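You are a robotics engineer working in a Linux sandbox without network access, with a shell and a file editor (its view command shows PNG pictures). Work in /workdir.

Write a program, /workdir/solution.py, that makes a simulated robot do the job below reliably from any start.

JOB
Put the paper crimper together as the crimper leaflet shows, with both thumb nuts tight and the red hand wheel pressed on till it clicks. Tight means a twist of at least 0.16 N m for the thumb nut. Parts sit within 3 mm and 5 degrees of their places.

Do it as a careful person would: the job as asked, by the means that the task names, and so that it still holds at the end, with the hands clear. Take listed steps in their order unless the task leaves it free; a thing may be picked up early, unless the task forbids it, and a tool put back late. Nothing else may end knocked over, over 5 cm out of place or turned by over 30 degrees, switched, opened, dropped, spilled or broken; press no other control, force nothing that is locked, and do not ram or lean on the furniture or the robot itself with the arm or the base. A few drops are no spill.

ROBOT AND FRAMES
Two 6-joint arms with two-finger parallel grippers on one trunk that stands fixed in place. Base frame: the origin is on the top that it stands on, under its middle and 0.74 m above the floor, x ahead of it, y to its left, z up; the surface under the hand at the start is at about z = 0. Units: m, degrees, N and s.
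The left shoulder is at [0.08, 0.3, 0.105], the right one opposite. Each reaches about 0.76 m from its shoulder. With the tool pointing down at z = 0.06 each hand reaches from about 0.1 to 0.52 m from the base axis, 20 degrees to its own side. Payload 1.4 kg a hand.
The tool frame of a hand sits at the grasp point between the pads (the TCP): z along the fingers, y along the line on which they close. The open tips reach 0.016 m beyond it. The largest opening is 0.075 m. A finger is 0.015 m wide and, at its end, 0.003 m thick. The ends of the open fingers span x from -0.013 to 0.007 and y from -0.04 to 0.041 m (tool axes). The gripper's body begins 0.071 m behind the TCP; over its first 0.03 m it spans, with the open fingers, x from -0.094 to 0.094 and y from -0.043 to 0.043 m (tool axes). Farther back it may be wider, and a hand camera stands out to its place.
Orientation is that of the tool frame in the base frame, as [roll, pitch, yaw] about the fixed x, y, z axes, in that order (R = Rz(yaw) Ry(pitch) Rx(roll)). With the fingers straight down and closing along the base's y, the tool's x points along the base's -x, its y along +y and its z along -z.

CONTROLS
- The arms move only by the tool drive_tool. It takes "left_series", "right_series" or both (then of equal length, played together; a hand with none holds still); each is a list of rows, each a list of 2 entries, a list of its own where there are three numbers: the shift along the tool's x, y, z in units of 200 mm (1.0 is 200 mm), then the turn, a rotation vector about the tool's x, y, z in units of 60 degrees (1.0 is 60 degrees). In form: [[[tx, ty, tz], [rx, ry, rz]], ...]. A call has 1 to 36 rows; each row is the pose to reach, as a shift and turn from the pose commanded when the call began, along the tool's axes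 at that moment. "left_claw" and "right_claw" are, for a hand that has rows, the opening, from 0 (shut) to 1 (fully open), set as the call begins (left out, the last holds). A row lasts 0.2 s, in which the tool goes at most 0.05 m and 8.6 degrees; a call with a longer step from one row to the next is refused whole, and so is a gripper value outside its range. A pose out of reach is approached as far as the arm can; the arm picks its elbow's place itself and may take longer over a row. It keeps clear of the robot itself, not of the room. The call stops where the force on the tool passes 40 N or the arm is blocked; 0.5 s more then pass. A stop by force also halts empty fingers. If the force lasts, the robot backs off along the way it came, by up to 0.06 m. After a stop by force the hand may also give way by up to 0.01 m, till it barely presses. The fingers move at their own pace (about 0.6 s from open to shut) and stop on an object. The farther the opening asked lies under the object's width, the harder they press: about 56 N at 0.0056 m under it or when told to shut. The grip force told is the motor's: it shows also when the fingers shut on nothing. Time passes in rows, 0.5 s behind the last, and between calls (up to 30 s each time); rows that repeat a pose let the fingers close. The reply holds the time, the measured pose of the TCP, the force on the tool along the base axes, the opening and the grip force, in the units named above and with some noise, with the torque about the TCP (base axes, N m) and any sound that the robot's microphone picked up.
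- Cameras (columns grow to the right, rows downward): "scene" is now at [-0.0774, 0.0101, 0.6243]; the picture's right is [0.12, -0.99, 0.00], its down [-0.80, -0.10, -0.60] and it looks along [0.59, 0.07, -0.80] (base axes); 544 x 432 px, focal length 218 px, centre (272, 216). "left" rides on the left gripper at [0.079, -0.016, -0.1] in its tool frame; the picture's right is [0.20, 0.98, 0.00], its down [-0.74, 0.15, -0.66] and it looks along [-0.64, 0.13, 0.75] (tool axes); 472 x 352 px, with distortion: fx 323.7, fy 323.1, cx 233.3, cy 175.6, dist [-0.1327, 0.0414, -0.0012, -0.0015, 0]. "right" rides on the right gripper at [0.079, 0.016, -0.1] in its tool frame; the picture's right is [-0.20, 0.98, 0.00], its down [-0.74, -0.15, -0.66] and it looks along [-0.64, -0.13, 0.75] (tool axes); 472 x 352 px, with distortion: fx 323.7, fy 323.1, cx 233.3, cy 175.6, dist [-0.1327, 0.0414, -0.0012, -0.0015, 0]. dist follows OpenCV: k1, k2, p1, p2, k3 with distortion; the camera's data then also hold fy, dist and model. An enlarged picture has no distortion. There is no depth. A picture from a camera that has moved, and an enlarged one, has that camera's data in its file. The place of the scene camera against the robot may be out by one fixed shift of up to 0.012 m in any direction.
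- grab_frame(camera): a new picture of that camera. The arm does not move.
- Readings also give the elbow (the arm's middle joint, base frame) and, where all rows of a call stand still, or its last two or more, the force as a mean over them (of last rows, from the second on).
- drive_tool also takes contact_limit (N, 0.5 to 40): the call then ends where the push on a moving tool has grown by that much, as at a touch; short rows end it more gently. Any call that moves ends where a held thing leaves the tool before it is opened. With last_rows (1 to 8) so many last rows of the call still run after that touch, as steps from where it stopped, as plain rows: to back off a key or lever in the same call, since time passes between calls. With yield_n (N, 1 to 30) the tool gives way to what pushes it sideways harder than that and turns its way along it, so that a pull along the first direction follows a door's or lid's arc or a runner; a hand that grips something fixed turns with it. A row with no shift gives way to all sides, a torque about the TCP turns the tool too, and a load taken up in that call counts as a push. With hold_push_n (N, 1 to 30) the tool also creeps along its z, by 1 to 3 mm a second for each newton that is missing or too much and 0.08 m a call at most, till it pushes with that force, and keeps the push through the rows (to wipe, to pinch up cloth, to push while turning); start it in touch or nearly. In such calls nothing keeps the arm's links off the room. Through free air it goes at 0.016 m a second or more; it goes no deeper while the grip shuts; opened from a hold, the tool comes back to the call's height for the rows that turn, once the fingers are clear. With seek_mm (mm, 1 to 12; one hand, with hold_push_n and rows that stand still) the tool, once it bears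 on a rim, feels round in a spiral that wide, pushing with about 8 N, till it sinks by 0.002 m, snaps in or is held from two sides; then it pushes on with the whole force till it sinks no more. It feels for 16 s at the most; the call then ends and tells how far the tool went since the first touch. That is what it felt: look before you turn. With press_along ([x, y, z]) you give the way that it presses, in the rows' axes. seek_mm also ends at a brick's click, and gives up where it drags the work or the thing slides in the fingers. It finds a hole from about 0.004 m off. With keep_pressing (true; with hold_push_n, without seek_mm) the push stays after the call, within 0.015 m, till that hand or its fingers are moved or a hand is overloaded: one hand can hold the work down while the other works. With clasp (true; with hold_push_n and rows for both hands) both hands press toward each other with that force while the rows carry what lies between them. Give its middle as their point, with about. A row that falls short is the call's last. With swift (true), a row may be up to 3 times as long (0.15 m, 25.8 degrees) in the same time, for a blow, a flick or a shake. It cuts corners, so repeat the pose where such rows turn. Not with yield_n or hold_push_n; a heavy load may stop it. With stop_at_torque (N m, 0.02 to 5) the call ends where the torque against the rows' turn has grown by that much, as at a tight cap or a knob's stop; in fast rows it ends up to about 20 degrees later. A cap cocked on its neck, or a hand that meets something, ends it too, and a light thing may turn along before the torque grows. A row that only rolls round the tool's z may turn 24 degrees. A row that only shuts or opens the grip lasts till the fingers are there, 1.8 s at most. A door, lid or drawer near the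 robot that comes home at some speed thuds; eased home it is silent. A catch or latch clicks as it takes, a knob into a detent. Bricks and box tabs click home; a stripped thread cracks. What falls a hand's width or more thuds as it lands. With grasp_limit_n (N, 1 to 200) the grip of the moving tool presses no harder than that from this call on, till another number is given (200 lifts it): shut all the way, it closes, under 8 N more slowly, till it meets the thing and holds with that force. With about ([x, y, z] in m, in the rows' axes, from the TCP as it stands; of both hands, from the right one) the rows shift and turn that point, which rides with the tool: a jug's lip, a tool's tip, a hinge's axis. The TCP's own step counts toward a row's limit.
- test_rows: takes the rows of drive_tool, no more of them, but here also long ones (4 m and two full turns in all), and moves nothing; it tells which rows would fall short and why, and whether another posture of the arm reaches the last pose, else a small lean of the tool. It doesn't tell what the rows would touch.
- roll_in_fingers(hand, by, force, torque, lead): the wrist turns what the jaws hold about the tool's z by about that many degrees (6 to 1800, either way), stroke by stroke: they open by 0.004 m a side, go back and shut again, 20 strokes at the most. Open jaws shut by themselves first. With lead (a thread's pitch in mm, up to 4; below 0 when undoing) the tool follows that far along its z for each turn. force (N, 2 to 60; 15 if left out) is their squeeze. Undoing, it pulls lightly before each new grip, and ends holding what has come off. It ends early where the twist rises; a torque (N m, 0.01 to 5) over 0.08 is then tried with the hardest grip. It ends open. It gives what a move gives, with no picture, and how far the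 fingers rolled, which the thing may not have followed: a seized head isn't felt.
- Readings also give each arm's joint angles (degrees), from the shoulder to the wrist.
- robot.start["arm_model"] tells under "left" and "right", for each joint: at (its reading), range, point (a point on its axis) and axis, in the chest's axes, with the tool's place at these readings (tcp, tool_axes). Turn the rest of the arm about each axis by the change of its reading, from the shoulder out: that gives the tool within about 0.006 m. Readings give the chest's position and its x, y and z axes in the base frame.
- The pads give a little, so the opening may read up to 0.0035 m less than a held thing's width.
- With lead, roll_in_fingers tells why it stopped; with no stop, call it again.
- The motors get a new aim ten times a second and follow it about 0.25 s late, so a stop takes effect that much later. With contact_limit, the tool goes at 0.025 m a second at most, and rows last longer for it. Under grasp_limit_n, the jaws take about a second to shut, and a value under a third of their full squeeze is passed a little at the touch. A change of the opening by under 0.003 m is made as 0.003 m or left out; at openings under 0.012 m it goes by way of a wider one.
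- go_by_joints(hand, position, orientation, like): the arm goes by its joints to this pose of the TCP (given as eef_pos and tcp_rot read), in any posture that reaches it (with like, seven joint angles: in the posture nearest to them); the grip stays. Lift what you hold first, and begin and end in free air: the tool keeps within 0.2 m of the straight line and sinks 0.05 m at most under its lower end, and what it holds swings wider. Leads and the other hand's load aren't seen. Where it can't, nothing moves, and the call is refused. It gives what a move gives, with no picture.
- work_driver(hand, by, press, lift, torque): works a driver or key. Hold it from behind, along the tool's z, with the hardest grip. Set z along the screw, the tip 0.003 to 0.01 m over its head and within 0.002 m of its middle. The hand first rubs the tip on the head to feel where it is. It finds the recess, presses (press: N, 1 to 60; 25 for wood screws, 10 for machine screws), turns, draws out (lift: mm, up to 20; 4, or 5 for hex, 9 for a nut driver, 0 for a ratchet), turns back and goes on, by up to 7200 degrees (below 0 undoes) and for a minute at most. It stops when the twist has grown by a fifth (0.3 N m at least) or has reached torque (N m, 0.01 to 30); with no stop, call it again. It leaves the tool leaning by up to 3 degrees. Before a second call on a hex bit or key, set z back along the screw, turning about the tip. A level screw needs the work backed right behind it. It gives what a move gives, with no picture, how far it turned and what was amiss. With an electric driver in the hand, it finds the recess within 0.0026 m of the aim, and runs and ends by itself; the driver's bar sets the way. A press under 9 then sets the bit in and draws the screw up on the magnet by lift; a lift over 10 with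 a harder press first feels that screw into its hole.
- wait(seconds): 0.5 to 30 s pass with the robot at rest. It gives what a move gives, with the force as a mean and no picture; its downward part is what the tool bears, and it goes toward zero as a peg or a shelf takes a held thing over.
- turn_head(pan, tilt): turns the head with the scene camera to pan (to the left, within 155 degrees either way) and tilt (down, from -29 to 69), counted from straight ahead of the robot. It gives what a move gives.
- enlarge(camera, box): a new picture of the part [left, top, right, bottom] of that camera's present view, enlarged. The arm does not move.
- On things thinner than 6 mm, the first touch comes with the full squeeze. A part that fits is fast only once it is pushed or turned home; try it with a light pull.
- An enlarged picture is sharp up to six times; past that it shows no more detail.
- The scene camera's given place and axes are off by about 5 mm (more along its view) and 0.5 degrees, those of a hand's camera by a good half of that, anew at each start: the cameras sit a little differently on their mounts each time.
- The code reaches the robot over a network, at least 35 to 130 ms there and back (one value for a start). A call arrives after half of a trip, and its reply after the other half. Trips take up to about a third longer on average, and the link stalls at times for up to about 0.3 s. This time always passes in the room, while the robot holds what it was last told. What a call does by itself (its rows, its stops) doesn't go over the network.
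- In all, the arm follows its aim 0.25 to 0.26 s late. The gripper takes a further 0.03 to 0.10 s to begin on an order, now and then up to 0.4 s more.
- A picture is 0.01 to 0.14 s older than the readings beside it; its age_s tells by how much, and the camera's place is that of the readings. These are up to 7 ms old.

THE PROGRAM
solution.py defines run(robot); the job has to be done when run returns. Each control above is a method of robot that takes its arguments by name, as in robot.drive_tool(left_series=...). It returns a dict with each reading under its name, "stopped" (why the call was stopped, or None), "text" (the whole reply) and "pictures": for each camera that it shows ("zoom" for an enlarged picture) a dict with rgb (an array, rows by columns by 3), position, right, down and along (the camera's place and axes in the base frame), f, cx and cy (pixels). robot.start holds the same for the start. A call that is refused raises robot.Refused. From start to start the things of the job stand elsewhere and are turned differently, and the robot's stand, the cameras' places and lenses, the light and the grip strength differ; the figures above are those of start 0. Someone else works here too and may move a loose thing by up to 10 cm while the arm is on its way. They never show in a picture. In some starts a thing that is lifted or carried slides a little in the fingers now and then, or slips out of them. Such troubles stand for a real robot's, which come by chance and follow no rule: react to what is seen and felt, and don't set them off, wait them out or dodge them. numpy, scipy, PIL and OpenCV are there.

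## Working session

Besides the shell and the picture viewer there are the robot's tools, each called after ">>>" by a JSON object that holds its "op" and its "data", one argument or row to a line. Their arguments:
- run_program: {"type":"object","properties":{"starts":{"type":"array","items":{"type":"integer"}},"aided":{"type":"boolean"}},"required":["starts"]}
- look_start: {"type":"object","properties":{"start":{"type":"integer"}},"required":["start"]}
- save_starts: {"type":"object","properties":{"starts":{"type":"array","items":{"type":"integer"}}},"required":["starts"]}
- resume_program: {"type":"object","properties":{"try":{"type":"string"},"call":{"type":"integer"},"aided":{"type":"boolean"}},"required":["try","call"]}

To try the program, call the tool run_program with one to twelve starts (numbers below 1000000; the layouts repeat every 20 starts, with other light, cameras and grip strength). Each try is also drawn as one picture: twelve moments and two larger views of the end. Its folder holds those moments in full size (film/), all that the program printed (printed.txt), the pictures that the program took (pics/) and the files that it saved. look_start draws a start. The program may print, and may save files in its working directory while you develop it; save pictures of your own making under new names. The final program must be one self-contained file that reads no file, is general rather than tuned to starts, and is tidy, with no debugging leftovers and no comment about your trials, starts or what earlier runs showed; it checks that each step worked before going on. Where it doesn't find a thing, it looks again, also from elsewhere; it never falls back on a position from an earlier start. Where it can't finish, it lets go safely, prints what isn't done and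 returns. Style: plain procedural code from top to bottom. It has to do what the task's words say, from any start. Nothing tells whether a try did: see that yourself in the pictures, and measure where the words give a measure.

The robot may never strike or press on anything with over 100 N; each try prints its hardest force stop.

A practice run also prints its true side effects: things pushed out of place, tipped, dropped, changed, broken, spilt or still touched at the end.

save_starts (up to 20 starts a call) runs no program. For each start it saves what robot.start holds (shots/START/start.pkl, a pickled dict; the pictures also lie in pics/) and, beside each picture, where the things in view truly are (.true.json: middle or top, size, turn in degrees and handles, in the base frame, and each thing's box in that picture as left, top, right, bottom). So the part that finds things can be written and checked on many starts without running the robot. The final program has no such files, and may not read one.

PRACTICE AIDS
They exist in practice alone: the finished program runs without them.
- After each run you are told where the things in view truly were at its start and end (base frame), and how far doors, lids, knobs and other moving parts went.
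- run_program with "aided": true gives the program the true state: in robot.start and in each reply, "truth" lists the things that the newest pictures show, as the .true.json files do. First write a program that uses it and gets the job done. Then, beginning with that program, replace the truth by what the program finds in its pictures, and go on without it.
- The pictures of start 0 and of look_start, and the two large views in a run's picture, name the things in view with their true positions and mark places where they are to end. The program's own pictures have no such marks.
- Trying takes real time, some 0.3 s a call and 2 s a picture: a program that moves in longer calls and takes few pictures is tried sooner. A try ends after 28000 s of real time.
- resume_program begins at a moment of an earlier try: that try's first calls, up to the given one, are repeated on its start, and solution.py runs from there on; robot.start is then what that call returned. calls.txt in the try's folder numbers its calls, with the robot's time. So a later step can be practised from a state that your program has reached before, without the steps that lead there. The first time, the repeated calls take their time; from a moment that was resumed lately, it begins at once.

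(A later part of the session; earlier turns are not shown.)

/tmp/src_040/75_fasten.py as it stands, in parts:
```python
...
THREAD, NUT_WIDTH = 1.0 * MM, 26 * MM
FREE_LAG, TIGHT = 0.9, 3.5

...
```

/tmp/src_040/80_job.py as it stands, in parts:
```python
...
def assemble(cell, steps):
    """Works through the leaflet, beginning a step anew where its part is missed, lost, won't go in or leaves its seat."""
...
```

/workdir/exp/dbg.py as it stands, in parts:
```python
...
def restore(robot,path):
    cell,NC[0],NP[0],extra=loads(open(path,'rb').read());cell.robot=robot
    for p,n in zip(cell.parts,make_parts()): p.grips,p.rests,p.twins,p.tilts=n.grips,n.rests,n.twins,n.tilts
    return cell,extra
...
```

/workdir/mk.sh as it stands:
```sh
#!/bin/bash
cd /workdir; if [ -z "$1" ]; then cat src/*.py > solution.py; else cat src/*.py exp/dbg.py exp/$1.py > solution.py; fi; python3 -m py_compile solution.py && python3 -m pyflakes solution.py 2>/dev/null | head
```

```bash
cd /workdir; cat src/70_handle.py src/80_job.py; cat exp/dbg.py
```

```text
# ---------------------------------------------------------------- taking a part

def calibrate(cell, arm):
    """Learns the arm's errors by looks at the stand from well clear of it."""
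    found = 0
    for x, y, z, heading in ((-30, 190, 150, 80), (-110, 100, 140, 35), (20, 180, 110, 100), (-70, 170, 170, 60)):
        goal = pose(np.array([x, y * arm.side, z]) * MM, hand_axes(-heading * arm.side, 22))
        if found < 3 and travel(cell, arm, cell.stand.pose @ goal):
            found += locate_hand(cell, arm)
    return found > 0


def squared(T):
    """A part's pose in the tool once the pads have centred it and turned it flat against them."""
    axis = T[:3, np.abs(T[1, :3]).argmax()]
    return pose(T[:3, 3] * [1, 0, 1], spin(np.cross(axis * np.sign(axis[1]), Y)) @ T[:3, :3])


def play_of(arm, part, size):
    """How far a part may be from its supposed pose; between the pads it can hardly shift across or turn against them."""
    if arm.held is not part:
        return looseness(part, 1.5 * size, 2 * size)
    across = part.frame.pose[1, :3] ** 2
    return looseness(part, size * (1.5 - 1.1 * across), size * (0.5 + 2.5 * across))


def explain(cell, arm, part, views, manner):
    """Fits the hand, the part and the stand to a look's views: the part at first "tied", or "free", or all "far" off.

    Returns how well the views bear the result out, zero if too little, and the covariance.
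    """
    size, others, things = 2.5 if manner == "far" else 1, surroundings(cell), cell.fixture + [part.thing]
    hand, own = (arm.tool, size * spread(2.5, 0.7)), (part.frame, play_of(arm, part, size))
    free = [hand, own, (cell.stand, sliding(0.3, 0.2))]
    if manner == "far":
        fit(views[:1], cell.fixture if arm.held is part else things, others, [hand], rough=True)
        fit(views[::2], [part.thing], others, [own], rough=True)
    if manner == "tied":
        fit(views, things, others, [hand], rounds=(14, 9), coarse=views[::2])
        cover = fit(views, things, others, free, rounds=(5, 3))
    else:
        cover = fit(views, things, others, free, rounds=(14, 9, 5, 3), coarse=views[::2])
    (share, count), (fixed_share, fixed_count) = (support(views[:2], group, others) for group in ([part.thing], cell.fixture))
    if count <= 30 and arm.held is not part:
        share, count = support(views, [part.thing], others)
    enough = share > 0.65 and count > 30 and (fixed_share > 0.5 or fixed_count < 80)
    return enough * (support(views, [part.thing], others)[0] + 0.5 * support(views, cell.fixture, others)[0]), cover


def look(cell, arm, part, points):
    """Fits the hand and the part to pictures from the hand's and the scene camera; tells whether they bear it out."""
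    views, held = [photo(cell, arm), photo(cell, arm, points), photo(cell, None, points)], arm.held is part
    before = true_pose(arm, arm.q), part.frame.pose, cell.stand.pose
    best = (0, None, before)
    for manner, lead in (("free", 0), ("tied", 0.015), ("far", 0)):
        if manner != "far" or not best[0]:
            arm.tool.pose, part.frame.pose, cell.stand.pose = before[0], squared(before[1]) if held else before[1], before[2]
            score, cover = explain(cell, arm, part, views, manner)
            if score > best[0] + lead:
                best = (score, cover, (arm.tool.pose, part.frame.pose, cell.stand.pose))
    score, cover, (arm.tool.pose, part.frame.pose, cell.stand.pose) = best
    if score:
        learn_pose(arm, cover)
        if not held:
            part.frame.pose = true_pose(arm, arm.q) @ inverse(arm.tool.pose) @ part.frame.pose
        arm.tool.pose = true_pose(arm, arm.q)
    return score > 0


def look_at(cell, arm, part):
    return look(cell, arm, part, around(world(part.frame)[:3, 3], part.radius + 0.012))


def sight(cell, arm, part):
    """Looks at a lying part from close by; where it isn't as supposed, searches the hand's view for it."""
    if not look_at(cell, arm, part):
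        locate_hand(cell, arm)
        part.known = search(cell, part, photo(cell, arm), arm) and look_at(cell, arm, part)
    if part.known and part.form is WHEEL:
        face_by_bore(photo(cell, arm), part, surroundings(cell))
    return part.known


def is_near(part, T, shift, tilt):
    """Whether the part lies within so many mm and degrees of the pose; a turn about its own axis doesn't count."""
    miss = own_gap(T, world(part.frame))
    return np.linalg.norm(miss[:3]) < shift * MM and np.linalg.norm(miss[3:] * (1 - part.round_about)) < tilt * DEG


def holds(arm):
    return arm.held is not None and -5 * MM < arm.opening - arm.width < 3 * MM


def is_empty(arm):
    return arm.opening < 3 * MM


def close_on(cell, way):
    """Shuts the fingers; the part then rides on the tool."""
    arm, part = way.arm, way.part
    drive(cell, arm, [arm.command] * 3, grasp_limit_n=200, **claw(arm, 0))
    arm.held, arm.width, arm.touching = part, way.grip.width, True
    part.frame.pose, part.frame.parent = squared(inverse(arm.tool.pose) @ part.frame.pose @ way.take.twin), arm.tool


def release(arm):
    if arm.held:
        arm.held.frame.pose, arm.held.frame.parent, arm.held = world(arm.held.frame), None, None


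def let_go(cell, arm, opening):
    release(arm)
    set_opening(cell, arm, opening)


def withdraw(cell, arm, by):
    slide(cell, arm, shifted(arm.tool.pose, by))
    arm.touching = False


def descend(cell, way, hold):
    """Comes down on the part in stages, looking at it from each; tells whether the fingers got round it."""
    arm, part = way.arm, way.part
    for rise in (0.35 * HOVER, 0, None):
        if not (sight(cell, arm, part) and is_near(part, way.start, 9, 8)):
            return False
        if rise is not None and not slide(cell, arm, shifted(part.frame.pose @ hold, rise * Z)):
            return False
    settle(cell, arm, np.eye(4), part.frame.pose @ hold, spread((1.5, 1.5, 1.2), 2.5), 3)
    return True


def take(cell, way):
    """Grips the part; tells whether the hand holds it. A grip that fails with the part in its place is not tried again."""
    arm, part, hold = way.arm, way.part, way.take.twin @ way.grip.pose
    if not travel(cell, arm, shifted(way.start @ hold, HOVER * Z), DESCENT, **claw(arm, way.take.opening)):
        return False
    if descend(cell, way, hold):
        close_on(cell, way)
        if holds(arm):
            return True
        let_go(cell, arm, way.take.opening)
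        arm.touching = part.known = False
    if not part.known or is_near(part, way.start, 9, 8):
        arm.snags.append(way.start @ hold)
    return False


def lay_down(cell, arm, T, opening):
    """Sets the held part down softly at this pose; tells whether it got there in the hand."""
    part = arm.held
    if not travel(cell, arm, shifted(T, HOVER * Z) @ inverse(part.frame.pose), DESCENT):
        return False
    for rise in (12 * MM, 4 * MM, -2.5 * MM):
        if is_empty(arm):
            return False
        look_at(cell, arm, part)
        arm.touching = rise < 0
        if not slide(cell, arm, shifted(T, rise * Z) @ inverse(part.frame.pose), 0.004):
            break
    if world(part.frame)[2, 3] > T[2, 3] + 0.01:
        withdraw(cell, arm, 0.02 * Z)
        return False
    let_go(cell, arm, opening)
    withdraw(cell, arm, HOVER * Z)
    sight(cell, arm, part)
    return True


def free_hand(cell, way):
    """A part still in the hand goes back to where it lay on the table, or else to a free spot; a lost one is forgotten."""
    arm, part = way.arm, way.part
    if arm.held and not is_empty(arm):
        things, stages = obstacles(cell, part), stages_of(cell, part, part.rests)
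        for route in [lift_route(way.start)] * int(way.start[2, 3] < 0.04) + [routes[0] for routes in stages]:
            put = cleared(arm, part, way.grip, route, things)
            if put and (lay_down(cell, arm, route.poses[0] @ put.twin, put.opening) or is_empty(arm)):
                break
    if arm.held:
        let_go(cell, arm, way.take.opening)
        arm.touching = part.known = False


# ---------------------------------------------------------------- fitting a part

def key_of(step):
    return pose(step.key @ step.twin[:3, :3])


def miss_of(cell, step, part, height=0.0):
    return own_gap(world(part.frame) @ key_of(step), seat_of(cell, step, height) @ key_of(step))


def height_of(cell, step, part):
    return (seat_of(cell, step) - world(part.frame))[:3, 3] @ cell.stand.pose[:3, :3] @ step.way


def is_in_line(cell, step, part, height=0.0):
    """Whether the part, as last seen, is well within 3 mm and 5 degrees of the pose at this height before its seat."""
    return any(is_near(part, seat_of(cell, step, height) @ S, 2.6, 4) for S in part.twins)


def has_entered(cell, step, part):
    height = height_of(cell, step, part)
    return -4 * MM < height < step.entry - MM and is_in_line(cell, step, part, height)


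def look_at_fit(cell, arm, step):
    mouth = (seat_of(cell, step, step.entry) @ key_of(step))[:3, 3]
    return look(cell, arm, arm.held, np.vstack([carry(world(arm.held.frame), arm.held.form.corners), around(mouth, 0.025)]))


def align(cell, arm, step, height):
    """Looks and nudges till the held part is in line with its seat, at this height before it."""
    part, arm.touching = arm.held, height < step.entry
    for _ in range(3 if arm.touching else 8):
        if not (holds(arm) and look_at_fit(cell, arm, step)):
            return False
        miss = miss_of(cell, step, part, height)
        if (np.abs(miss) < step.tolerance).all():
            break
        if np.linalg.norm(miss[:3]) > 6 * MM:
            if not slide(cell, arm, seat_of(cell, step, height + 1.5 * MM) @ inverse(part.frame.pose)):
                return False
        settle(cell, arm, part.frame.pose @ key_of(step), seat_of(cell, step, height) @ key_of(step), 0.75 * step.tolerance,
               2 if arm.touching else 6)
    return True


def push(cell, arm, step):
    """Leads the aligned part toward its seat in short moves, and stops where it makes no headway."""
    part, left, arm.touching = arm.held, np.inf, True
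    first = np.r_[(GAP + 3 * MM) * step.way @ step.twin[:3, :3], 0, 0, 0]
    nudge(cell, arm, part.frame.pose @ key_of(step), first, step.tolerance * np.r_[1, 1, 1, 3, 3, 3])
    while holds(arm):
        before, left = left, height_of(cell, step, part)
        if before - left < 2 * MM or left < step.stop - 0.5 * MM:
            break
        slide(cell, arm, seat_of(cell, step, max(left - 0.01, step.stop - 2.5 * MM)) @ inverse(part.frame.pose), 0.004)


def back_off(cell, arm, step, by):
    slide(cell, arm, shifted(arm.tool.pose, -by * cell.stand.pose[:3, :3] @ step.way))


def insert(cell, arm, step):
    """Slides the held part in as far as its stop; where it catches, backs off a little, aligns it anew and pushes again."""
    part, height = arm.held, step.entry + GAP
    ready = has_entered(cell, step, part) or (travel(cell, arm, seat_of(cell, step, height + 0.012) @ inverse(part.frame.pose))
                                              and align(cell, arm, step, height))
    for _ in range(6):
        if ready:
            push(cell, arm, step)
        if not (ready and holds(arm)):
            return False
        look_at_fit(cell, arm, step)
        if height_of(cell, step, part) < step.stop + min(2 * MM, 0.6 * (step.entry - step.stop)):
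            return True
        height = min(height_of(cell, step, part), step.entry) + GAP
        back_off(cell, arm, step, GAP)
        ready = align(cell, arm, step, height)
    return False


# ---------------------------------------------------------------- the job

def get_ready(cell):
    """Finds the board, from other head angles if need be, and learns the arms' errors; tells whether that worked."""
    found = find_board(cell, cell.robot.start["pictures"]["scene"])
    for arm in cell.arms:
        mounted = learn_mount(cell, arm)
        park(cell, arm)
        if not mounted:
            learn_mount(cell, arm)
    for pan, tilt in ((0, 54), (-15, 50), (15, 50)):
        if not found:
            call(cell, "turn_head", pan=pan, tilt=tilt)
            picture = call(cell, "grab_frame", camera="scene")["pictures"]["scene"]
            cell.eye.pose, cell.stand.pose, cell.stand.parent = camera_pose(picture), np.eye(4), cell.board
            found = find_board(cell, picture)
    if found:
        survey(cell)
        scan(cell, cell.parts)
        for arm in cell.arms:
            calibrate(cell, arm)
            park(cell, arm)
        hunt(cell, cell.parts)
    return found


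def hunt(cell, parts, least=SURE):
    """Searches the board and the table round it with the hands' cameras till these parts are known."""
    for x, y, z, heading in ((110, 130, 120, 90), (-110, 150, 120, 90), (30, 300, 130, 90), (0, 200, 150, 0)):
        for arm in cell.arms:
            missing = [part for part in parts if not part.known]
            goal = pose(np.array([x, y * arm.side, z]) * MM, hand_axes(-heading * arm.side, 5))
            if missing and travel(cell, arm, cell.board.pose @ goal, **claw(arm, FULL_OPENING)):
                locate_hand(cell, arm)
                view = photo(cell, arm)
                for part in missing:
                    search(cell, part, view, arm, least)
            park(cell, arm)


def next_move(cell, step):
    """Looks for the step's part, ever more thoroughly, and plans the next move with it; None if there is none."""
    parts = [step.part] if step.part else [part for part in cell.parts if part.name == step.name and not part.placed]
    for height in (0, step.stop, step.entry) if step.part else ():
        if not step.part.known:
            shows_at(cell, step.part, seat_of(cell, step, height))
    for look_for, least in ((scan, SURE), (hunt, SURE), (scan, LIKELY), (hunt, LIKELY)):
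        look_for(cell, parts, least)
        way = choose(cell, step, [part for part in parts if part.known])
        if way:
            return way
        forget_snags(cell)
    return None


def check_seat(cell, arm, step):
    """Draws the open hand back and looks whether the part stays in its seat."""
    part = step.part
    part.frame.pose = seat_of(cell, step) if height_of(cell, step, part) < 4 * MM else part.frame.pose
    for by in (step.entry + 0.012 if step.name.endswith("roller") else 0.028, 0.015):
        back_off(cell, arm, step, by)
        arm.touching = False
        if look_at(cell, arm, part):
            return is_in_line(cell, step, part)
    park(cell, arm)
    return shows_at(cell, part, seat_of(cell, step))


def fit_part(cell, way, step):
    """Puts the held part in and fastens it; tells whether it ends in its seat."""
    arm, part = way.arm, way.part
    step.part, step.twin = part, way.put.twin
    done = insert(cell, arm, step)
    if done and part.form is NUT:
        done = screw(cell, way, step)
    elif done and part.form is WHEEL:
        done = press(cell, arm)
    if arm.held and not done:
        if arm.touching and holds(arm):
            arm.snags.append(way.goal @ way.put.twin @ way.grip.pose)
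            back_off(cell, arm, step, max(step.entry + 0.015 - height_of(cell, step, part), GAP))
        arm.touching = False
        return False
    let_go(cell, arm, way.put.opening)
    return check_seat(cell, arm, step) and done


def attempt(cell, step):
    """Makes one move with the step's part, to its seat or to a handier pose; tells whether there was one to make."""
    way = next_move(cell, step)
    if way is None:
        return False
    arm, part = way.arm, way.part
    if take(cell, way):
        if not has_entered(cell, step, part):
            withdraw(cell, arm, HOVER * Z)
        if holds(arm) and not way.direct:
            lay_down(cell, arm, way.goal @ way.put.twin, way.put.opening)
        elif holds(arm) and fit_part(cell, way, step):
            part.frame.pose, part.frame.parent = inverse(cell.stand.pose) @ part.frame.pose, cell.stand
            part.placed, cell.clicked = True, False
            forget_snags(cell)
    free_hand(cell, way)
    return True


def is_done(step):
    return step.part is not None and step.part.placed


def review(cell, steps, view):
    """Counts either of the last two steps as undone if its part, in plain view and not yet fastened, has left its seat."""
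    begun = [step for step in steps if step.part]
    covered = any(step.part.form is PLATE for step in begun)
    for step in list(filter(is_done, steps))[-2:] if all(step.part.known for step in begun) else ():
        part = step.part
        share, count = support([view], [part.thing], surroundings(cell))
        if share < 0.55 and count > 40 and not step.stop and not (covered and part.form is BLOCK):
            part.frame.pose, part.frame.parent = world(part.frame), None
            part.placed = part.known = False


def assemble(cell, steps):
    """Works through the leaflet, beginning a step anew where its part is missed, lost, won't go in or leaves its seat."""
    while True:
        for arm in cell.arms:
            park(cell, arm)
        review(cell, steps, survey(cell))
        if all(map(is_done, steps)):
            return
        step, *later = dropwhile(is_done, steps)
        step.tries += 1
        buried = any(is_done(other) and other.name != step.name for other in later)
        if buried or step.tries > 24 or not attempt(cell, step):
            return


def run(robot):
    cell, steps = make_cell(robot), make_steps()
    try:
        if get_ready(cell):
            assemble(cell, steps)
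    except robot.Refused as refusal:
        print("A move was refused:", refusal)
    for arm in cell.arms:
        if arm.held:
            let_go(cell, arm, arm.opening + 0.012)
        park(cell, arm)
    undone = [step.label for step in steps if not is_done(step)]
    print("Not done: " + ", ".join(undone) + "." if undone else "The crimper is put together.")


import pickle, time
np.set_printoptions(precision=2,suppress=True,linewidth=170)
U=np.r_[[1000]*3,[57.3]*3]
def draw(view,things,others=(),s=1.25):
    im=cv2.resize(np.ascontiguousarray(view.rgb[:,:,::-1]).astype(np.uint8),None,fx=s,fy=s,interpolation=cv2.INTER_CUBIC)
    for th in things:
        l=outline(view,th,others)
        for (u,v),r in zip(l.uv*s,l.rim): im[int(v),int(u)]=(0,0,255) if r else (255,0,0);im[int(v),int(u)-1]=(0,255,255)
    return im
LIMIT=[1e9];PICS=[];NP=[0];LAST=[None];LASTD=[None]
def log(*a):
    print(*a)
def fm(v,n=1): return '['+' '.join(f'%.{n}f'%x for x in v)+']'
_call=call;NC=[0]
def call(cell,control,**k):
    r=_call(cell,control,**k);NC[0]+=1
    if control=='drive_tool': LAST[0]=LASTD[0]=r
    if 'out of reach' in r.get('text',''): log('   ! out of reach',NC[0])
    if control=='go_by_joints': log('   ! restate',NC[0])
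    if NC[0]>LIMIT[0]: log('>>>','ABORT',False,'c%d'%NC[0],'real 0');raise SystemExit
    if control=='test_rows' and 'every row' not in r['text']: log('   t',NC[0],r['text'][:200])
    if control=='enlarge':
        p=dict(r['pictures']['zoom']);p['rgb']=cv2.imencode('.jpg',p['rgb'],[1,96,cv2.IMWRITE_JPEG_SAMPLING_FACTOR,cv2.IMWRITE_JPEG_SAMPLING_FACTOR_444])[1];PICS.append(p);del PICS[:-6]
    if r.get('stopped') or r.get('sound') or 'microphone' in r.get('text','') or 'heard' in r.get('text',''): log('   !',NC[0],control,r.get('stopped'),[l for l in r['text'].split('\n') if 'micro' in l or 'heard' in l or 'sound' in l])
    return r
_photo=photo;VIEWS=[]
def photo(*a):
    v=_photo(*a);VIEWS.append(v);del VIEWS[:-3];return v
import io
FORMS={id(v):k for k,v in list(globals().items()) if isinstance(v,Record)}
FORMS.update({id(f):'%s[%d]'%(n,i) for n in('FINGERS','KNUCKLES') for i,f in enumerate(globals()[n])});FORMS.update({id(f):'PALMS[%d]'%k for k,f in PALMS.items()})
def dumps(cell,x):
    class P(pickle.Pickler):
        def persistent_id(s,o): return 'None' if o is cell.robot or (isinstance(o,Record) and hasattr(o,'chroma')) else FORMS.get(id(o))
    f=io.BytesIO();P(f).dump(x);return f.getvalue()
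def loads(b):
    class P(pickle.Unpickler):
        def persistent_load(s,n): return eval(n)
    return P(io.BytesIO(b)).load()
_look=look
def look(cell,arm,part,points,*a):
    T0=true_pose(arm,arm.q);P0=part.frame.pose;t=time.time()
    st=dumps(cell,(cell,arm,part,points,a));del PICS[:]
    ok=_look(cell,arm,part,points,*a);NP[0]+=1;pickle.dump((st,PICS),open('L%03d.pkl'%NP[0],'wb'));o=surroundings(cell)
    sp=[support([v],[part.thing],o) for v in VIEWS];ss=support(VIEWS[:2],cell.fixture,o)
    W=inverse(cell.stand.pose)@world(part.frame)
    log(' L%d c%d'%(NP[0],NC[0]),part.name[:5],'ok' if ok else 'FAIL','sup',' '.join('%.2f/%d'%x for x in sp+[ss]),'dT',fm(gap(T0,arm.tool.pose)*U),'dP',fm(own_gap(P0,part.frame.pose)*U),'at',fm(gap(np.eye(4),W)*U))
    ims=[draw(v,cell.fixture+[part.thing],o,1.25) for v in VIEWS];h=min(i.shape[0] for i in ims)
    cv2.imwrite('L%03d.jpg'%NP[0],np.hstack([i[(i.shape[0]-h)//2:][:h] for i in ims]))
    return ok
_nudge=nudge
def nudge(cell,arm,key,miss,tol,**k):
    q=arm.q;T=true_pose(arm,q)@key;r=_nudge(cell,arm,key,miss,tol,**k)
    log('   n',fm(miss*U),'got',fm(own_gap(T,true_pose(arm,arm.q)@key)*U),'dq',fm((arm.q-q)/DEG));return r
_slide=slide
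def slide(cell,arm,T,*a,**k):
    T0=true_pose(arm,arm.q);r=_slide(cell,arm,T,*a,**k)
    log('   s',fm(gap(T0,T)[:3]*1e3),'short',fm(gap(arm.tool.pose,T)*U),'F',fm(LASTD[0][arm.name+'_ft_force'],0),'' if r else 'NOT','w %.1f'%(arm.opening*1e3));return r
def keep(cell,name,*extra):
    open(name+'.pkl','wb').write(dumps(cell,(cell,NC[0],NP[0],extra)));log('== kept',name,'at call',NC[0])
def restore(robot,path):
    cell,NC[0],NP[0],extra=loads(open(path,'rb').read());cell.robot=robot
    for p,n in zip(cell.parts,make_parts()): p.grips,p.rests,p.twins,p.tilts=n.grips,n.rests,n.twins,n.tilts
    return cell,extra
import sys
def trace(name,show=lambda *a,**k:''):
    f=globals()[name]
    def g(*a,**k):
        t=time.process_time();r=f(*a,**k)
        log('>',name,'c%d'%NC[0],show(r,*a,**k),'cpu%.0f'%(time.process_time()-t));return r
    globals()[name]=g
hp=lambda T:'%.0f/%.0f'%(np.arctan2(-T[0,1],T[1,1])/DEG,np.arctan2(-T[2,0],-T[2,2])/DEG)
rel=lambda cell,T:fm(gap(np.eye(4),inverse(cell.stand.pose)@T)*U,0)
def wayfm(w,cell,step,*a):
    if not w: return step.label+' NONE'
    return '%s %s %s c%.1f w%.0f %s>%s op %.0f %.0f from %s'%(step.label,'direct' if w.direct else 'stage'+rel(cell,w.goal),w.arm.name,w.cost,w.grip.width*1e3,hp(w.start@w.take.twin@w.grip.pose),hp(w.goal@w.put.twin@w.grip.pose),(w.take.opening-w.grip.width)*1e3,(w.put.opening-w.grip.width)*1e3,rel(cell,w.start))
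if 'attempt' in globals():
    for n in('find_board','learn_mount','locate_hand','calibrate','take','lay_down','free_hand','insert','screw','press','brace','check_seat','stroke','shows_at','stroke_ends','hunt'): trace(n,lambda r,*a,**k:r)
    trace('choose',wayfm)
    trace('search',lambda r,cell,part,*a:'%s %s %s'%(part.name,part.known,rel(cell,part.frame.pose)))
    trace('twist',lambda r,cell,arm,step,hold,h,to,*a,**k:'h%.1f to %.0f lag %.1f %s M%s F%s w%.1f'%(h*1e3,to,r,'STOP' if LAST[0]['stopped'] else '',fm(LAST[0][arm.name+'_wrist_torque'],2),fm(LAST[0][arm.name+'_ft_force'],0),arm.opening*1e3))
    _search=search
    def search(cell,part,view,arm=None,least=SURE):
        pickle.dump((dumps(cell,(cell,part,arm,least)),NC[0]),open('F%04d.pkl'%NC[0],'wb'));return _search(cell,part,view,arm,least)
    _best_pose=best_pose
    def best_pose(view,part,place,others):
        r=_best_pose(view,part,place,others);log('   b c%d %.2f'%(NC[0],r),fm(gap(np.eye(4),part.frame.pose)*U,0));return r
    _travel=travel
    def travel(cell,arm,goal,*a,**k):
        r=_travel(cell,arm,goal,*a,**k)
        if not r: log('> travel FAILED',arm.name,rel(cell,goal))
        return r
    _attempt=attempt;STEPS=[None];T0=[0];UPTO=[8]
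    def attempt(cell,step):
        k=[s.label for s in make_steps()].index(step.label)
        if k>=UPTO[0]: return False
        if step.tries==1: keep(cell,'s%d'%k,STEPS[0]);T0[0]=time.time();LIMIT[0]=NC[0]+600
        elif step.tries<6: keep(cell,'s%d_%d'%(k,step.tries),STEPS[0])
        r=_attempt(cell,step)
        if not r or is_done(step): log('>>>',step.label,r,'c%d'%NC[0],'real %.0f'%(time.time()-T0[0]))
        return r
    _review=review
    def review(cell,steps,view):
        STEPS[0]=steps;d=[s for s in steps if is_done(s)][-2:]
        t=' '.join('%s %.2f/%d'%(s.name[:5],*support([view],[s.part.thing],surroundings(cell))) for s in d)
        _review(cell,steps,view);log('> review',t,all(map(is_done,d)),'stand',fm(gap(cell.board.pose,cell.stand.pose)*U))
    _print=print;LOG=[None]
    def log(*a):
        if LOG[0] is None: LOG[0]=open('log.txt','w',buffering=1)
        _print(*a,file=LOG[0])
        if a[0]=='>>>' and not a[2]: _print(*a)
```

```bash
cd /workdir; ls runs | tail -12; for d in runs/040*; do echo "## $d"; awk '/^> twist/{a[++n]=$0} /^> screw/{for(i=(n>6?n-6:1);i<n;i++){split(a[i],f," "); printf "%s lag%s %s | ", f[4], f[8], substr(a[i],index(a[i],"M["),21)}; print ""; n=0}' $d/log.txt; done
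```

```text
039_start25
039_start26
039_start33
039_start35
040_start21
040_start22
040_start24
040_start27
040_start28
040_start29
040_start30
040_start53
## runs/040_start21
h-0.3 lag0.5 M[0.21 0.07 0.02] F[4 | h-0.3 lag0.6 M[0.11 -0.02 0.05] F[ | h-0.3 lag0.8 M[0.19 0.09 0.09] F[0 | h-0.3 lag1.5 M[0.17 -0.15 0.22] F[ | h-0.3 lag2.3 M[0.13 0.15 0.35] F[1 | h-0.3 lag3.1 M[0.22 -0.07 0.42] F[ | 
h0.6 lag0.3 M[-0.01 0.01 0.00] F[ | h0.3 lag1.7 M[-0.02 0.06 0.31] F[ | h0.2 lag-0.0 M[0.00 -0.05 -0.08] F | h-0.1 lag2.3 M[-0.08 0.04 0.34] F[ | h-0.1 lag1.9 M[0.04 -0.10 0.21] F[ | h-0.1 lag3.5 M[-0.11 0.36 0.57] F[ | 
## runs/040_start22
h-0.3 lag0.5 M[0.05 -0.30 0.06] F[ | h-0.3 lag0.2 M[0.22 -0.08 0.02] F[ | h-0.3 lag1.0 M[0.00 -0.41 0.20] F[ | h-0.3 lag1.6 M[0.01 -0.32 0.25] F[ | h-0.3 lag2.4 M[-0.01 0.00 0.35] F[ | h-0.3 lag3.1 M[-0.11 -0.19 0.51] F | 
h-0.3 lag0.9 M[0.04 0.04 0.11] F[1 | h-0.3 lag1.4 M[0.27 0.17 0.21] F[2 | h0.0 lag0.1 M[-0.04 0.01 -0.08] F | h-0.3 lag1.9 M[-0.27 0.32 0.33] F[ | h-0.3 lag2.4 M[-0.06 -0.08 0.38] F | h-0.3 lag2.9 M[-0.18 0.32 0.51] F[ | 
## runs/040_start24
h-0.3 lag0.5 M[-0.07 -0.17 0.07] F | h-0.3 lag0.8 M[-0.03 -0.12 0.06] F | h-0.3 lag1.3 M[0.10 -0.16 0.19] F[ | h-0.3 lag2.2 M[0.07 -0.08 0.24] F[ | h-0.3 lag2.8 M[-0.06 -0.31 0.53] F | h-0.3 lag2.9 M[0.06 -0.19 0.45] F[ | 
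h-0.3 lag0.8 M[-0.22 0.10 0.17] F[ | h0.0 lag0.3 M[-0.02 -0.04 -0.04]  | h-0.3 lag1.8 M[-0.01 -0.07 0.16] F | h-0.3 lag1.9 M[0.01 0.09 0.21] F[- | h-0.3 lag2.3 M[-0.02 0.28 0.33] F[ | h-0.3 lag1.5 M[0.17 -0.18 0.18] F[ | 
## runs/040_start27
h-0.3 lag0.7 M[0.02 0.01 0.09] F[1 | h-0.3 lag0.7 M[-0.08 0.12 0.05] F[ | h-0.3 lag1.5 M[-0.05 0.10 0.20] F[ | h-0.3 lag2.1 M[-0.14 -0.05 0.26] F | h-0.3 lag2.9 M[-0.02 -0.07 0.42] F | h-0.3 lag3.5 M[0.08 -0.03 0.54] F[ | 
h0.8 lag0.4 M[0.23 -0.10 0.18] F[ | h0.6 lag-0.1 M[-0.03 -0.03 -0.03]  | h0.3 lag162.9 M[0.08 0.15 -0.36] F[ | h0.6 lag0.2 M[-0.01 0.02 0.04] F[ | h0.3 lag3.6 M[0.05 0.20 0.63] F[5 | h0.3 lag4.0 M[-0.11 -0.09 0.67] F | 
## runs/040_start28
h-0.3 lag0.7 M[0.24 -0.03 0.13] F[ | h-0.3 lag0.9 M[0.10 -0.23 0.13] F[ | h-0.3 lag1.9 M[0.10 -0.21 0.24] F[ | h-0.3 lag2.5 M[0.27 0.15 0.28] F[- | h0.0 lag0.2 M[-0.02 0.03 -0.03] F | h-0.3 lag2.7 M[-0.07 -0.11 0.38] F | 
h-0.6 lag0.6 M[0.08 -0.08 0.05] F[ | h-0.6 lag1.0 M[-0.01 -0.07 0.12] F | h-0.6 lag1.0 M[0.10 0.28 0.16] F[1 | h-0.6 lag1.5 M[-0.15 -0.09 0.16] F | h-0.6 lag2.4 M[0.07 -0.24 0.35] F[ | h-0.6 lag2.5 M[0.26 -0.09 0.35] F[ | 
## runs/040_start29
h-0.5 lag0.5 M[0.07 -0.10 0.07] F[ | h-0.5 lag0.6 M[-0.02 0.25 0.10] F[ | h-0.5 lag1.3 M[0.10 0.03 0.19] F[- | h-0.5 lag1.7 M[-0.03 0.09 0.23] F[ | h-0.5 lag2.5 M[0.05 0.12 0.38] F[2 | h-0.5 lag2.5 M[-0.04 -0.10 0.32] F | 
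h0.4 lag0.6 M[-0.01 0.03 0.06] F[ | h0.2 lag0.2 M[0.01 -0.06 -0.02] F | h0.1 lag2.4 M[-0.06 0.04 0.30] F[ | h0.0 lag0.3 M[0.01 0.02 -0.01] F[ | h-0.3 lag2.2 M[-0.17 -0.04 0.21] F | h-0.3 lag2.2 M[-0.12 -0.10 0.31] F | 
## runs/040_start30
h-0.2 lag0.1 M[0.18 -0.14 0.01] F[ | h0.0 lag0.2 M[-0.08 -0.01 -0.05]  | h-0.7 lag1.2 M[-0.07 0.07 0.11] F[ | h-0.7 lag1.8 M[-0.09 -0.23 0.22] F | h-0.7 lag2.5 M[0.11 -0.11 0.34] F[ | h-0.7 lag3.0 M[-0.21 -0.01 0.45] F | 
h-1.0 lag0.7 M[-0.06 0.46 0.14] F[ | h-1.0 lag0.6 M[-0.04 0.17 0.05] F[ | h-1.0 lag1.5 M[-0.03 0.28 0.20] F[ | h-1.0 lag2.1 M[0.16 0.40 0.32] F[0 | h-1.0 lag2.9 M[0.35 0.21 0.45] F[1 | h-1.0 lag4.5 M[-0.14 0.07 0.65] F[ | 
## runs/040_start53
h0.2 lag0.3 M[-0.05 -0.03 -0.02]  | h-0.1 lag1.2 M[0.03 -0.08 0.11] F[ | h-0.1 lag1.4 M[-0.25 0.22 0.22] F[ | h-0.1 lag1.4 M[-0.09 0.12 0.17] F[ | h-0.1 lag2.4 M[0.00 -0.03 0.36] F[ | h-0.1 lag2.9 M[-0.08 0.01 0.41] F[ | 
h0.0 lag0.0 M[-0.02 -0.03 -0.09]  | h-0.7 lag1.5 M[-0.09 -0.09 0.16] F | h-0.7 lag1.1 M[-0.41 0.31 0.19] F[ | h-0.7 lag1.7 M[-0.20 0.38 0.29] F[ | h-0.7 lag2.6 M[0.01 0.39 0.43] F[3 | h-0.7 lag3.4 M[-0.16 0.36 0.56] F[ | 
```

```bash
cd /workdir; ls runs/040_start24 | grep -v '^[LF][0-9]' ; cat runs/040_start24/printed.txt | tail; grep -nE '^> (twist|stroke|screw)' runs/040_start24/log.txt | tail -32 | cut -c1-130
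```

```text
calls.txt
film
film.png
log.txt
pics
printed.txt
s0.pkl
s1.pkl
s2.pkl
s2_2.pkl
s3.pkl
s4.pkl
s5.pkl
s6.pkl
s7.pkl
solution.py
The crimper is put together.
376:> stroke c747 0.0 cpu0
377:> twist c749 h1.2 to 65 lag 0.3  M[-0.02 -0.05 -0.06] F[-2 -0 -1] w42.3 cpu0
378:> twist c751 h0.9 to -84 lag 0.3  M[-0.26 0.22 0.05] F[-1 -2 -0] w24.1 cpu0
379:> stroke c751 0.0 cpu0
380:> twist c753 h0.8 to 65 lag 0.2  M[-0.02 -0.02 -0.02] F[-2 -2 -2] w42.3 cpu0
382:> twist c758 h0.6 to -84 lag 0.4  M[-0.21 0.11 0.02] F[2 2 -1] w24.1 cpu0
383:> stroke c758 0.0 cpu0
384:> twist c760 h0.4 to 65 lag 0.1  M[-0.04 0.03 -0.07] F[1 0 2] w42.3 cpu0
385:> twist c762 h0.1 to -84 lag 0.3  M[-0.16 0.15 0.05] F[1 -1 -0] w24.1 cpu0
386:> stroke c762 0.0 cpu0
387:> twist c764 h0.0 to 65 lag 0.1  M[-0.05 -0.01 -0.03] F[-2 -1 -1] w42.3 cpu0
388:> twist c766 h-0.3 to 53 lag 1.0  M[-0.10 -0.25 0.09] F[1 3 2] w24.1 cpu0
389:> twist c768 h-0.3 to 41 lag 0.6  M[-0.05 -0.30 0.12] F[-0 2 -1] w24.1 cpu0
390:> twist c770 h-0.3 to 29 lag 0.3  M[0.14 0.25 0.06] F[2 1 -1] w24.1 cpu0
391:> twist c772 h-0.3 to 17 lag 0.4  M[0.17 0.06 0.06] F[2 0 1] w24.1 cpu0
392:> twist c774 h-0.3 to 5 lag 0.2  M[0.13 -0.03 0.07] F[1 0 -0] w24.1 cpu0
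393:> twist c776 h-0.3 to -7 lag 0.1  M[-0.03 -0.12 -0.02] F[0 -0 -0] w24.1 cpu0
394:> twist c778 h-0.3 to -19 lag -0.0  M[0.21 -0.03 0.03] F[-0 -0 0] w24.1 cpu0
395:> twist c780 h-0.3 to -31 lag -0.0  M[0.18 0.04 -0.02] F[-0 -0 -0] w24.1 cpu0
396:> twist c782 h-0.3 to -43 lag 0.4  M[0.01 0.00 0.02] F[0 -1 0] w24.1 cpu0
397:> twist c784 h-0.3 to -55 lag 0.5  M[0.18 0.00 0.07] F[-0 -3 0] w24.1 cpu0
398:> twist c786 h-0.3 to -67 lag 0.7  M[-0.23 0.20 0.09] F[0 0 -0] w24.1 cpu0
399:> twist c788 h-0.3 to -79 lag 0.8  M[-0.22 0.10 0.17] F[-0 -1 0] w24.1 cpu0
400:> stroke c788 0 cpu0
401:> twist c790 h0.0 to 65 lag 0.3  M[-0.02 -0.04 -0.04] F[-1 -1 -1] w42.0 cpu0
402:> twist c792 h-0.3 to 53 lag 1.8  M[-0.01 -0.07 0.16] F[-1 -1 -1] w24.4 cpu0
403:> twist c794 h-0.3 to 41 lag 1.9  M[0.01 0.09 0.21] F[-0 -1 -0] w24.4 cpu0
404:> twist c796 h-0.3 to 29 lag 2.3  M[-0.02 0.28 0.33] F[2 0 -0] w24.6 cpu0
405:> twist c798 h-0.3 to 17 lag 1.5  M[0.17 -0.18 0.18] F[2 0 0] w24.1 cpu0
406:> stroke c798 3.847835545399887 cpu0
407:> twist c800 h0.0 to 19 lag 0.2  M[0.04 -0.05 -0.01] F[-1 1 -2] w42.0 cpu0
409:> screw c803 True cpu4
```

```bash
cd /workdir; for d in runs/040*; do echo "## $d"; grep '^> review' $d/log.txt | tail -4 | sed 's/.*stand//' | tr '\n' ' '; echo; done; cat runs/040_start24/calls.txt | sed -n '790,800p' | cut -c1-200
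```

```text
## runs/040_start21
 [0.6 0.0 0.0 -0.0 0.0 -0.0]  [0.8 0.0 0.0 -0.0 0.0 -0.2]  [0.8 -0.1 0.0 -0.0 0.0 -0.3]  [0.7 0.0 0.0 -0.0 0.0 -0.2] 
## runs/040_start22
 [0.7 0.1 0.0 -0.0 0.0 0.1]  [0.8 0.3 0.0 -0.0 0.0 -0.0]  [0.7 0.1 0.0 0.0 0.0 -0.2]  [0.6 0.3 0.0 0.0 0.0 -0.1] 
## runs/040_start24
 [0.5 -0.0 0.0 -0.0 0.0 -0.0]  [0.6 0.1 0.0 -0.0 0.0 -0.2]  [0.7 0.1 0.0 -0.0 0.0 -0.2]  [0.7 0.2 0.0 -0.0 0.0 -0.2] 
## runs/040_start27
 [0.7 -0.1 0.0 -0.0 0.0 -0.0]  [0.8 -0.0 0.0 -0.0 0.0 -0.2]  [0.8 -0.1 0.0 -0.0 0.0 -0.2]  [0.8 -0.0 0.0 -0.0 0.0 -0.2] 
## runs/040_start28
 [0.6 0.1 0.0 -0.0 0.0 -0.0]  [0.6 0.1 0.0 -0.0 0.0 -0.0]  [0.6 0.1 0.0 -0.0 0.0 -0.1]  [0.6 0.1 0.0 -0.0 0.0 -0.1] 
## runs/040_start29
 [0.5 0.0 0.0 -0.0 0.0 -0.0]  [0.5 0.1 0.0 -0.0 0.0 0.0]  [0.3 0.0 0.0 -0.0 0.0 -0.2]  [0.3 0.1 0.0 -0.0 0.0 -0.1] 
## runs/040_start30
 [0.7 0.1 0.0 -0.0 0.0 0.0]  [0.7 0.1 0.0 -0.0 0.0 0.0]  [0.4 0.0 0.0 -0.0 0.0 -0.3]  [0.4 0.1 0.0 -0.0 0.0 -0.2] 
## runs/040_start53
 [0.5 0.1 0.0 -0.0 0.0 -0.0]  [0.5 0.2 0.0 -0.0 0.0 -0.1]  [0.4 0.1 0.0 -0.0 0.0 -0.2]  [0.4 0.2 0.0 -0.0 0.0 -0.2] 
790 877.1 s drive_tool
791 877.2 s test_rows
792 880.4 s drive_tool
793 880.4 s test_rows
794 882.4 s drive_tool
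795 882.5 s test_rows
796 884.5 s drive_tool
797 884.5 s test_rows
798 886.5 s drive_tool
799 886.7 s test_rows
800 888.9 s drive_tool
```

```bash
cd /workdir; ls exp; grep -l restore exp/*.py | tail -3; cat $(ls -t exp/e*.py | head -3); grep '== kept' runs/040_start24/log.txt; grep -h 'heard\|micro\|snap' runs/040_start24/log.txt | head
```

```text
base.py
dbg.py
e0.py
e1.py
e10.py
e11.py
e12.py
e13.py
e14.py
e15.py
e16.py
e2.py
e3.py
e33.py
e35.py
e36.py
e4.py
e5.py
e6.py
e7.py
e8.py
e9.py
exp/e15.py
exp/e35.py
exp/e9.py

import re
def run(robot):
    cell=make_cell(robot);arm=cell.arms[1];out=[]
    p0=arm.chain.points[0];print('axis',p0,arm.chain.points[1])
    for az,rel_,pitch,z in product((-10,25,55,80,100),(0,50,-50,100,-100),(-35,-10,15,40,60),(0.025,)):
        Ts=[pose(np.r_[p0[:2]+r*np.array([np.cos(az*DEG),np.sin(az*DEG)]),z],hand_axes(az+rel_,pitch)) for r in np.arange(0.36,0.09,-0.009)]
        qs=[joints_for(arm.chain,T) for T in Ts]
        ok=[leeway(arm.chain,q)>1 for q in qs]
        if not any(ok): continue
        i0=ok.index(True);i1=i0+(ok[i0:]+[False]).index(False)
        Ts=Ts[i0:i1]
        up=joints_for(arm.chain,shifted(Ts[0],0.0*Z))
        pre=[forward(arm.chain,arm.q+(up-arm.q)*k/5)[0] for k in range(1,5)]
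        t=_call(cell,'test_rows',**rows_for(arm,pre+Ts))['text']
        out.append((az,rel_,pitch,Ts,t))
    pickle.dump(out,open('reach.pkl','wb'))
    # go_by_joints with tiny moves
    def gj(T):
        q=np.insert(arm.q/DEG,2,0)
        r=call(cell,'go_by_joints',hand=arm.name,position=list(T[:3,3]),orientation=list(Rotation.from_matrix(T[:3,:3]).as_euler('xyz',degrees=True)),like=list(q))
        arm.command=T
        print('gj',r['time_s'],fm(gap(T,arm.reading)*U),r['stopped'],r['text'][-200:].replace('\n','|'))
    def probe():
        res=[]
        for s in (1,-1,1,-1):
            q=joints_for(arm.chain,arm.command);c=arm.command
            drive(cell,arm,[forward(arm.chain,q+s*2.5*DEG)[0]]*4+[c]*4);res.append((arm.q-q)/DEG)
        print('probe',fm(np.mean(res,0),2),fm((res[0]-res[1])/2,2))
    probe()
    gj(arm.reading);probe()
    gj(shifted(arm.command,0.004*X));probe()
    gj(shifted(arm.command,-0.02*Y));probe()

def run(robot):
    cell,_=restore(robot,'/workdir/runs/034_start25/s3.pkl')
    global call
    c0=call
    def call(cell,control,**k):
        r=c0(cell,control,**k)
        if control=='drive_tool' and NC[0]>230: print(NC[0],r['text'][:900].replace('\n',' | '),[k for k in r if not k.startswith(('left','right'))])
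        if NC[0]>=241: raise SystemExit
        return r
    carry_out(cell,make_steps()[3])

def run(robot):
    cell=make_cell(robot);arm=cell.arms[0]
    T=arm.command
    # go to J6 = -100 first
    def go(aims,**k):
        try:
            r=call(cell,'drive_tool',**rows_for(arm,aims),**k);arm.command=aims[-1]
            print('ok',r['stopped'],r['left_joint angles'],gap(arm.reading,aims[-1])*U,r['time_s'])
        except robot.Refused as e: print('refused',e)
    go([shifted(T,0.02*k*Z) @ pose(axes=turn(Z,0)) for k in (1,2)])
    T=arm.command
    go([T@pose(axes=turn(Z,-8*k)) for k in range(1,14)])
    T=arm.command
    A=[T@pose(axes=turn(Z,8*k)) for k in range(1,27)]
    print(call(cell,'test_rows',**rows_for(arm,A))['text'])
    A+=[A[-1]@pose(axes=turn(X,8*k)) for k in (1,2)]
    print(np.round(np.array(rows_for(arm,A)['left_series'])[-5:,1]*60))
    print(call(cell,'test_rows',**rows_for(arm,A))['text'])
    go(A)
    go(A[:-2]) if arm.command is T else None
== kept s0 at call 55
== kept s1 at call 153
== kept s2 at call 210
== kept s2_2 at call 221
== kept s3 at call 289
== kept s4 at call 353
== kept s5 at call 467
== kept s6 at call 636
== kept s7 at call 814
   ! 1023 drive_tool None ['heard: snap']
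```

```bash
cd /workdir; cat > exp/e40.py <<'EOF'

TIGHT=24
def run(robot):
    cell,extra=restore(robot,'/workdir/runs/040_start24/s6.pkl')
    steps=extra[0];steps[6].tries=0;UPTO[0]=7
    assemble(cell,steps)
EOF
./mk.sh e40
```

```text
(no output)
```

>>> {"op": "resume_program", "data": {
  "try": "040_start24",
  "call": 636
}}

```text
start 24: the program ran to its end; ended at 980 s after 255 calls; force stops 0; side effects: none; picture: runs/041_start24/film.png
truly, at the start (base frame, m): driving roller middle [0.265, 0.19, 0.024], turned 11.0 degrees; idler roller middle [0.327, 0.196, 0.024], turned -5.0 degrees; pressure block middle [0.202, -0.122, 0.013], turned 131.0 degrees; pressure block middle [0.246, -0.201, 0.024], turned -144.0 degrees; bridge plate middle [0.363, -0.186, 0.023], turned -90.0 degrees; thumb nut middle [0.446, 0.046, 0.017], turned -80.0 degrees; thumb nut middle [0.434, -0.156, 0.017], turned -99.0 degrees; hand wheel middle [0.404, 0.186, 0.03], turned -180.0 degrees; crimper leaflet middle [0.584, 0.051, 0.133], turned -92.0 degrees; crimper stand middle [0.305, 0.0, 0.064], turned -90.0 degrees; crimper project board middle [0.337, 0.0, 0.014], turned -90.0 degrees; purple scrapbook album middle [0.617, 0.575, 0.048], turned -95.0 degrees; grey scrapbook album middle [0.617, 0.575, 0.016], turned -87.0 degrees; red twine spool middle [0.677, -0.53, 0.04], turned 90.0 degrees; green twine spool middle [0.637, -0.61, 0.04], turned 90.0 degrees
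truly, at the end (base frame, m): driving roller middle [0.305, -0.009, 0.046], turned 180.0 degrees; idler roller middle [0.305, 0.0, 0.073], turned 180.0 degrees; pressure block middle [0.304, -0.055, 0.091], turned 90.0 degrees; pressure block middle [0.305, 0.055, 0.091], turned -91.0 degrees; bridge plate middle [0.305, 0.0, 0.107], turned -90.0 degrees; thumb nut middle [0.322, 0.055, 0.117], turned -127.0 degrees; thumb nut middle [0.287, -0.055, 0.117], turned -108.0 degrees; hand wheel middle [0.404, 0.186, 0.03], turned -180.0 degrees; purple scrapbook album middle [0.617, 0.575, 0.048], turned -95.0 degrees; grey scrapbook album middle [0.617, 0.575, 0.016], turned -87.0 degrees; crimper stand middle [0.305, 0.0, 0.064], turned -90.0 degrees; green twine spool middle [0.637, -0.61, 0.04], turned 90.0 degrees; red twine spool middle [0.677, -0.53, 0.04], turned 90.0 degrees; crimper project board middle [0.337, 0.0, 0.014], turned -90.0 degrees
```

```bash
cd /workdir; grep -E '^> (twist|stroke|screw)|!' runs/041_start24/log.txt | tail -36 | cut -c1-130
```

```text
> twist c811 h-0.3 to -19 lag 0.3  M[0.11 -0.07 0.00] F[1 2 0] w24.6 cpu0
> twist c813 h-0.3 to -31 lag 0.3  M[0.03 -0.19 -0.01] F[1 0 0] w24.6 cpu0
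> twist c815 h-0.3 to -43 lag 0.3  M[-0.04 0.02 0.08] F[-0 -1 -0] w24.6 cpu0
> twist c817 h-0.3 to -55 lag 0.1  M[0.03 -0.05 0.04] F[1 0 -0] w24.6 cpu0
> twist c819 h-0.3 to -67 lag 0.3  M[0.00 0.06 0.03] F[2 1 -0] w24.6 cpu0
> twist c821 h-0.3 to -79 lag 0.4  M[-0.02 0.23 0.14] F[0 -2 1] w24.6 cpu0
> stroke c821 0 cpu0
> twist c823 h0.0 to 65 lag 0.3  M[0.06 -0.03 -0.03] F[-2 -3 -3] w41.5 cpu0
> twist c825 h-0.3 to 53 lag 1.0  M[-0.19 0.20 0.13] F[-0 -1 0] w24.4 cpu0
> twist c827 h-0.3 to 41 lag 1.0  M[0.05 -0.12 0.14] F[0 0 1] w24.1 cpu0
> twist c829 h-0.3 to 29 lag 1.7  M[-0.14 0.21 0.25] F[4 2 1] w23.8 cpu0
> twist c831 h-0.3 to 17 lag 2.7  M[-0.14 0.06 0.44] F[3 1 1] w23.8 cpu0
> twist c833 h-0.3 to 5 lag 3.3  M[0.15 0.40 0.52] F[2 -1 -1] w24.1 cpu0
> twist c835 h-0.3 to -7 lag 3.4  M[0.26 0.07 0.49] F[0 -4 0] w24.4 cpu0
> twist c837 h-0.3 to -19 lag 1.8  M[-0.13 0.08 0.25] F[-1 -1 -1] w24.4 cpu0
> twist c839 h-0.3 to -31 lag 3.0  M[0.18 0.14 0.47] F[2 -0 -0] w24.1 cpu0
> twist c841 h-0.3 to -43 lag 2.4  M[-0.07 0.09 0.32] F[0 -1 -1] w24.6 cpu0
> twist c843 h-0.3 to -55 lag 1.3  M[0.01 0.26 0.24] F[1 -1 -0] w24.1 cpu0
> twist c845 h-0.3 to -67 lag 3.0  M[0.29 0.08 0.63] F[2 -3 1] w24.1 cpu0
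> twist c847 h-0.3 to -79 lag 1.6  M[0.11 0.00 0.26] F[3 0 0] w24.4 cpu0
> stroke c847 11.888985723994022 cpu0
> twist c849 h0.0 to 65 lag 0.1  M[-0.01 -0.03 -0.06] F[-2 -0 -1] w41.5 cpu0
> twist c854 h-0.8 to 53 lag 3.5  M[0.10 0.15 0.56] F[4 2 4] w24.1 cpu0
> twist c856 h-0.8 to 41 lag 2.0  M[0.11 0.13 0.34] F[2 1 1] w24.4 cpu0
> twist c858 h-0.8 to 29 lag 2.0  M[-0.04 0.19 0.25] F[2 1 1] w23.8 cpu0
> twist c860 h-0.8 to 17 lag 3.1  M[-0.16 0.02 0.45] F[2 2 0] w24.4 cpu0
> twist c862 h-0.8 to 5 lag 1.1  M[0.03 0.22 0.12] F[-2 -2 0] w24.4 cpu0
> twist c864 h-0.8 to -7 lag 3.7  M[0.30 0.40 0.65] F[3 0 1] w24.1 cpu0
> twist c866 h-0.8 to -19 lag 2.6  M[-0.14 0.02 0.41] F[2 0 -1] w24.6 cpu0
> twist c868 h-0.8 to -31 lag 1.8  M[0.18 0.13 0.27] F[1 -2 -0] w24.1 cpu0
> twist c870 h-0.8 to -43 lag 3.1  M[0.43 0.05 0.53] F[1 -2 -0] w24.4 cpu0
> twist c872 h-0.8 to -55 lag 1.6  M[-0.19 -0.01 0.24] F[3 2 1] w24.4 cpu0
> twist c874 h-0.8 to -67 lag 2.8  M[-0.05 0.00 0.44] F[-1 -3 0] w24.1 cpu0
> stroke c874 24.919668398440002 cpu0
> twist c876 h0.0 to -64 lag -0.5  M[0.02 0.01 -0.04] F[1 -0 -1] w42.0 cpu0
> screw c879 True cpu5
```

```bash
cd /workdir; sed -i 's/^FREE_LAG, TIGHT = 0.9, 3.5/FREE_LAG, TIGHT = 0.9, 6.5/' src/75_fasten.py; awk 'length>120{c++} END{print c}' src/*.py; awk 'length>130{print FILENAME":"FNR": "length}' src/*.py; ./mk.sh; python3 -m pyflakes solution.py; wc solution.py; python3 - <<'EOF'
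import ast,re
s=open('/workdir/solution.py').read()
t=ast.parse(s)
names=[n.name for n in t.body if isinstance(n,ast.FunctionDef)]
for n in t.body:
    if isinstance(n,ast.Assign):
        names+=[x.id for tg in n.targets for x in ast.walk(tg) if isinstance(x,ast.Name)]
print([n for n in names if len(re.findall(r'\b'+n+r'\b',s))<2])
for f in t.body:
    if isinstance(f,ast.FunctionDef):
        used={x.id for x in ast.walk(f) if isinstance(x,ast.Name) and isinstance(x.ctx,ast.Load)}
        st={x.id for x in ast.walk(f) if isinstance(x,ast.Name) and isinstance(x.ctx,ast.Store)}|{a.arg for a in f.args.args}
        if st-used-{'_'}: print(f.name,st-used-{'_'})
EOF
./mk.sh e0
```

```text
53
src/25_parts.py:54: 134
src/25_parts.py:64: 133
src/25_parts.py:67: 137
 1856 11885 88337 solution.py
['run']
python3.13: No module named pyflakes
```

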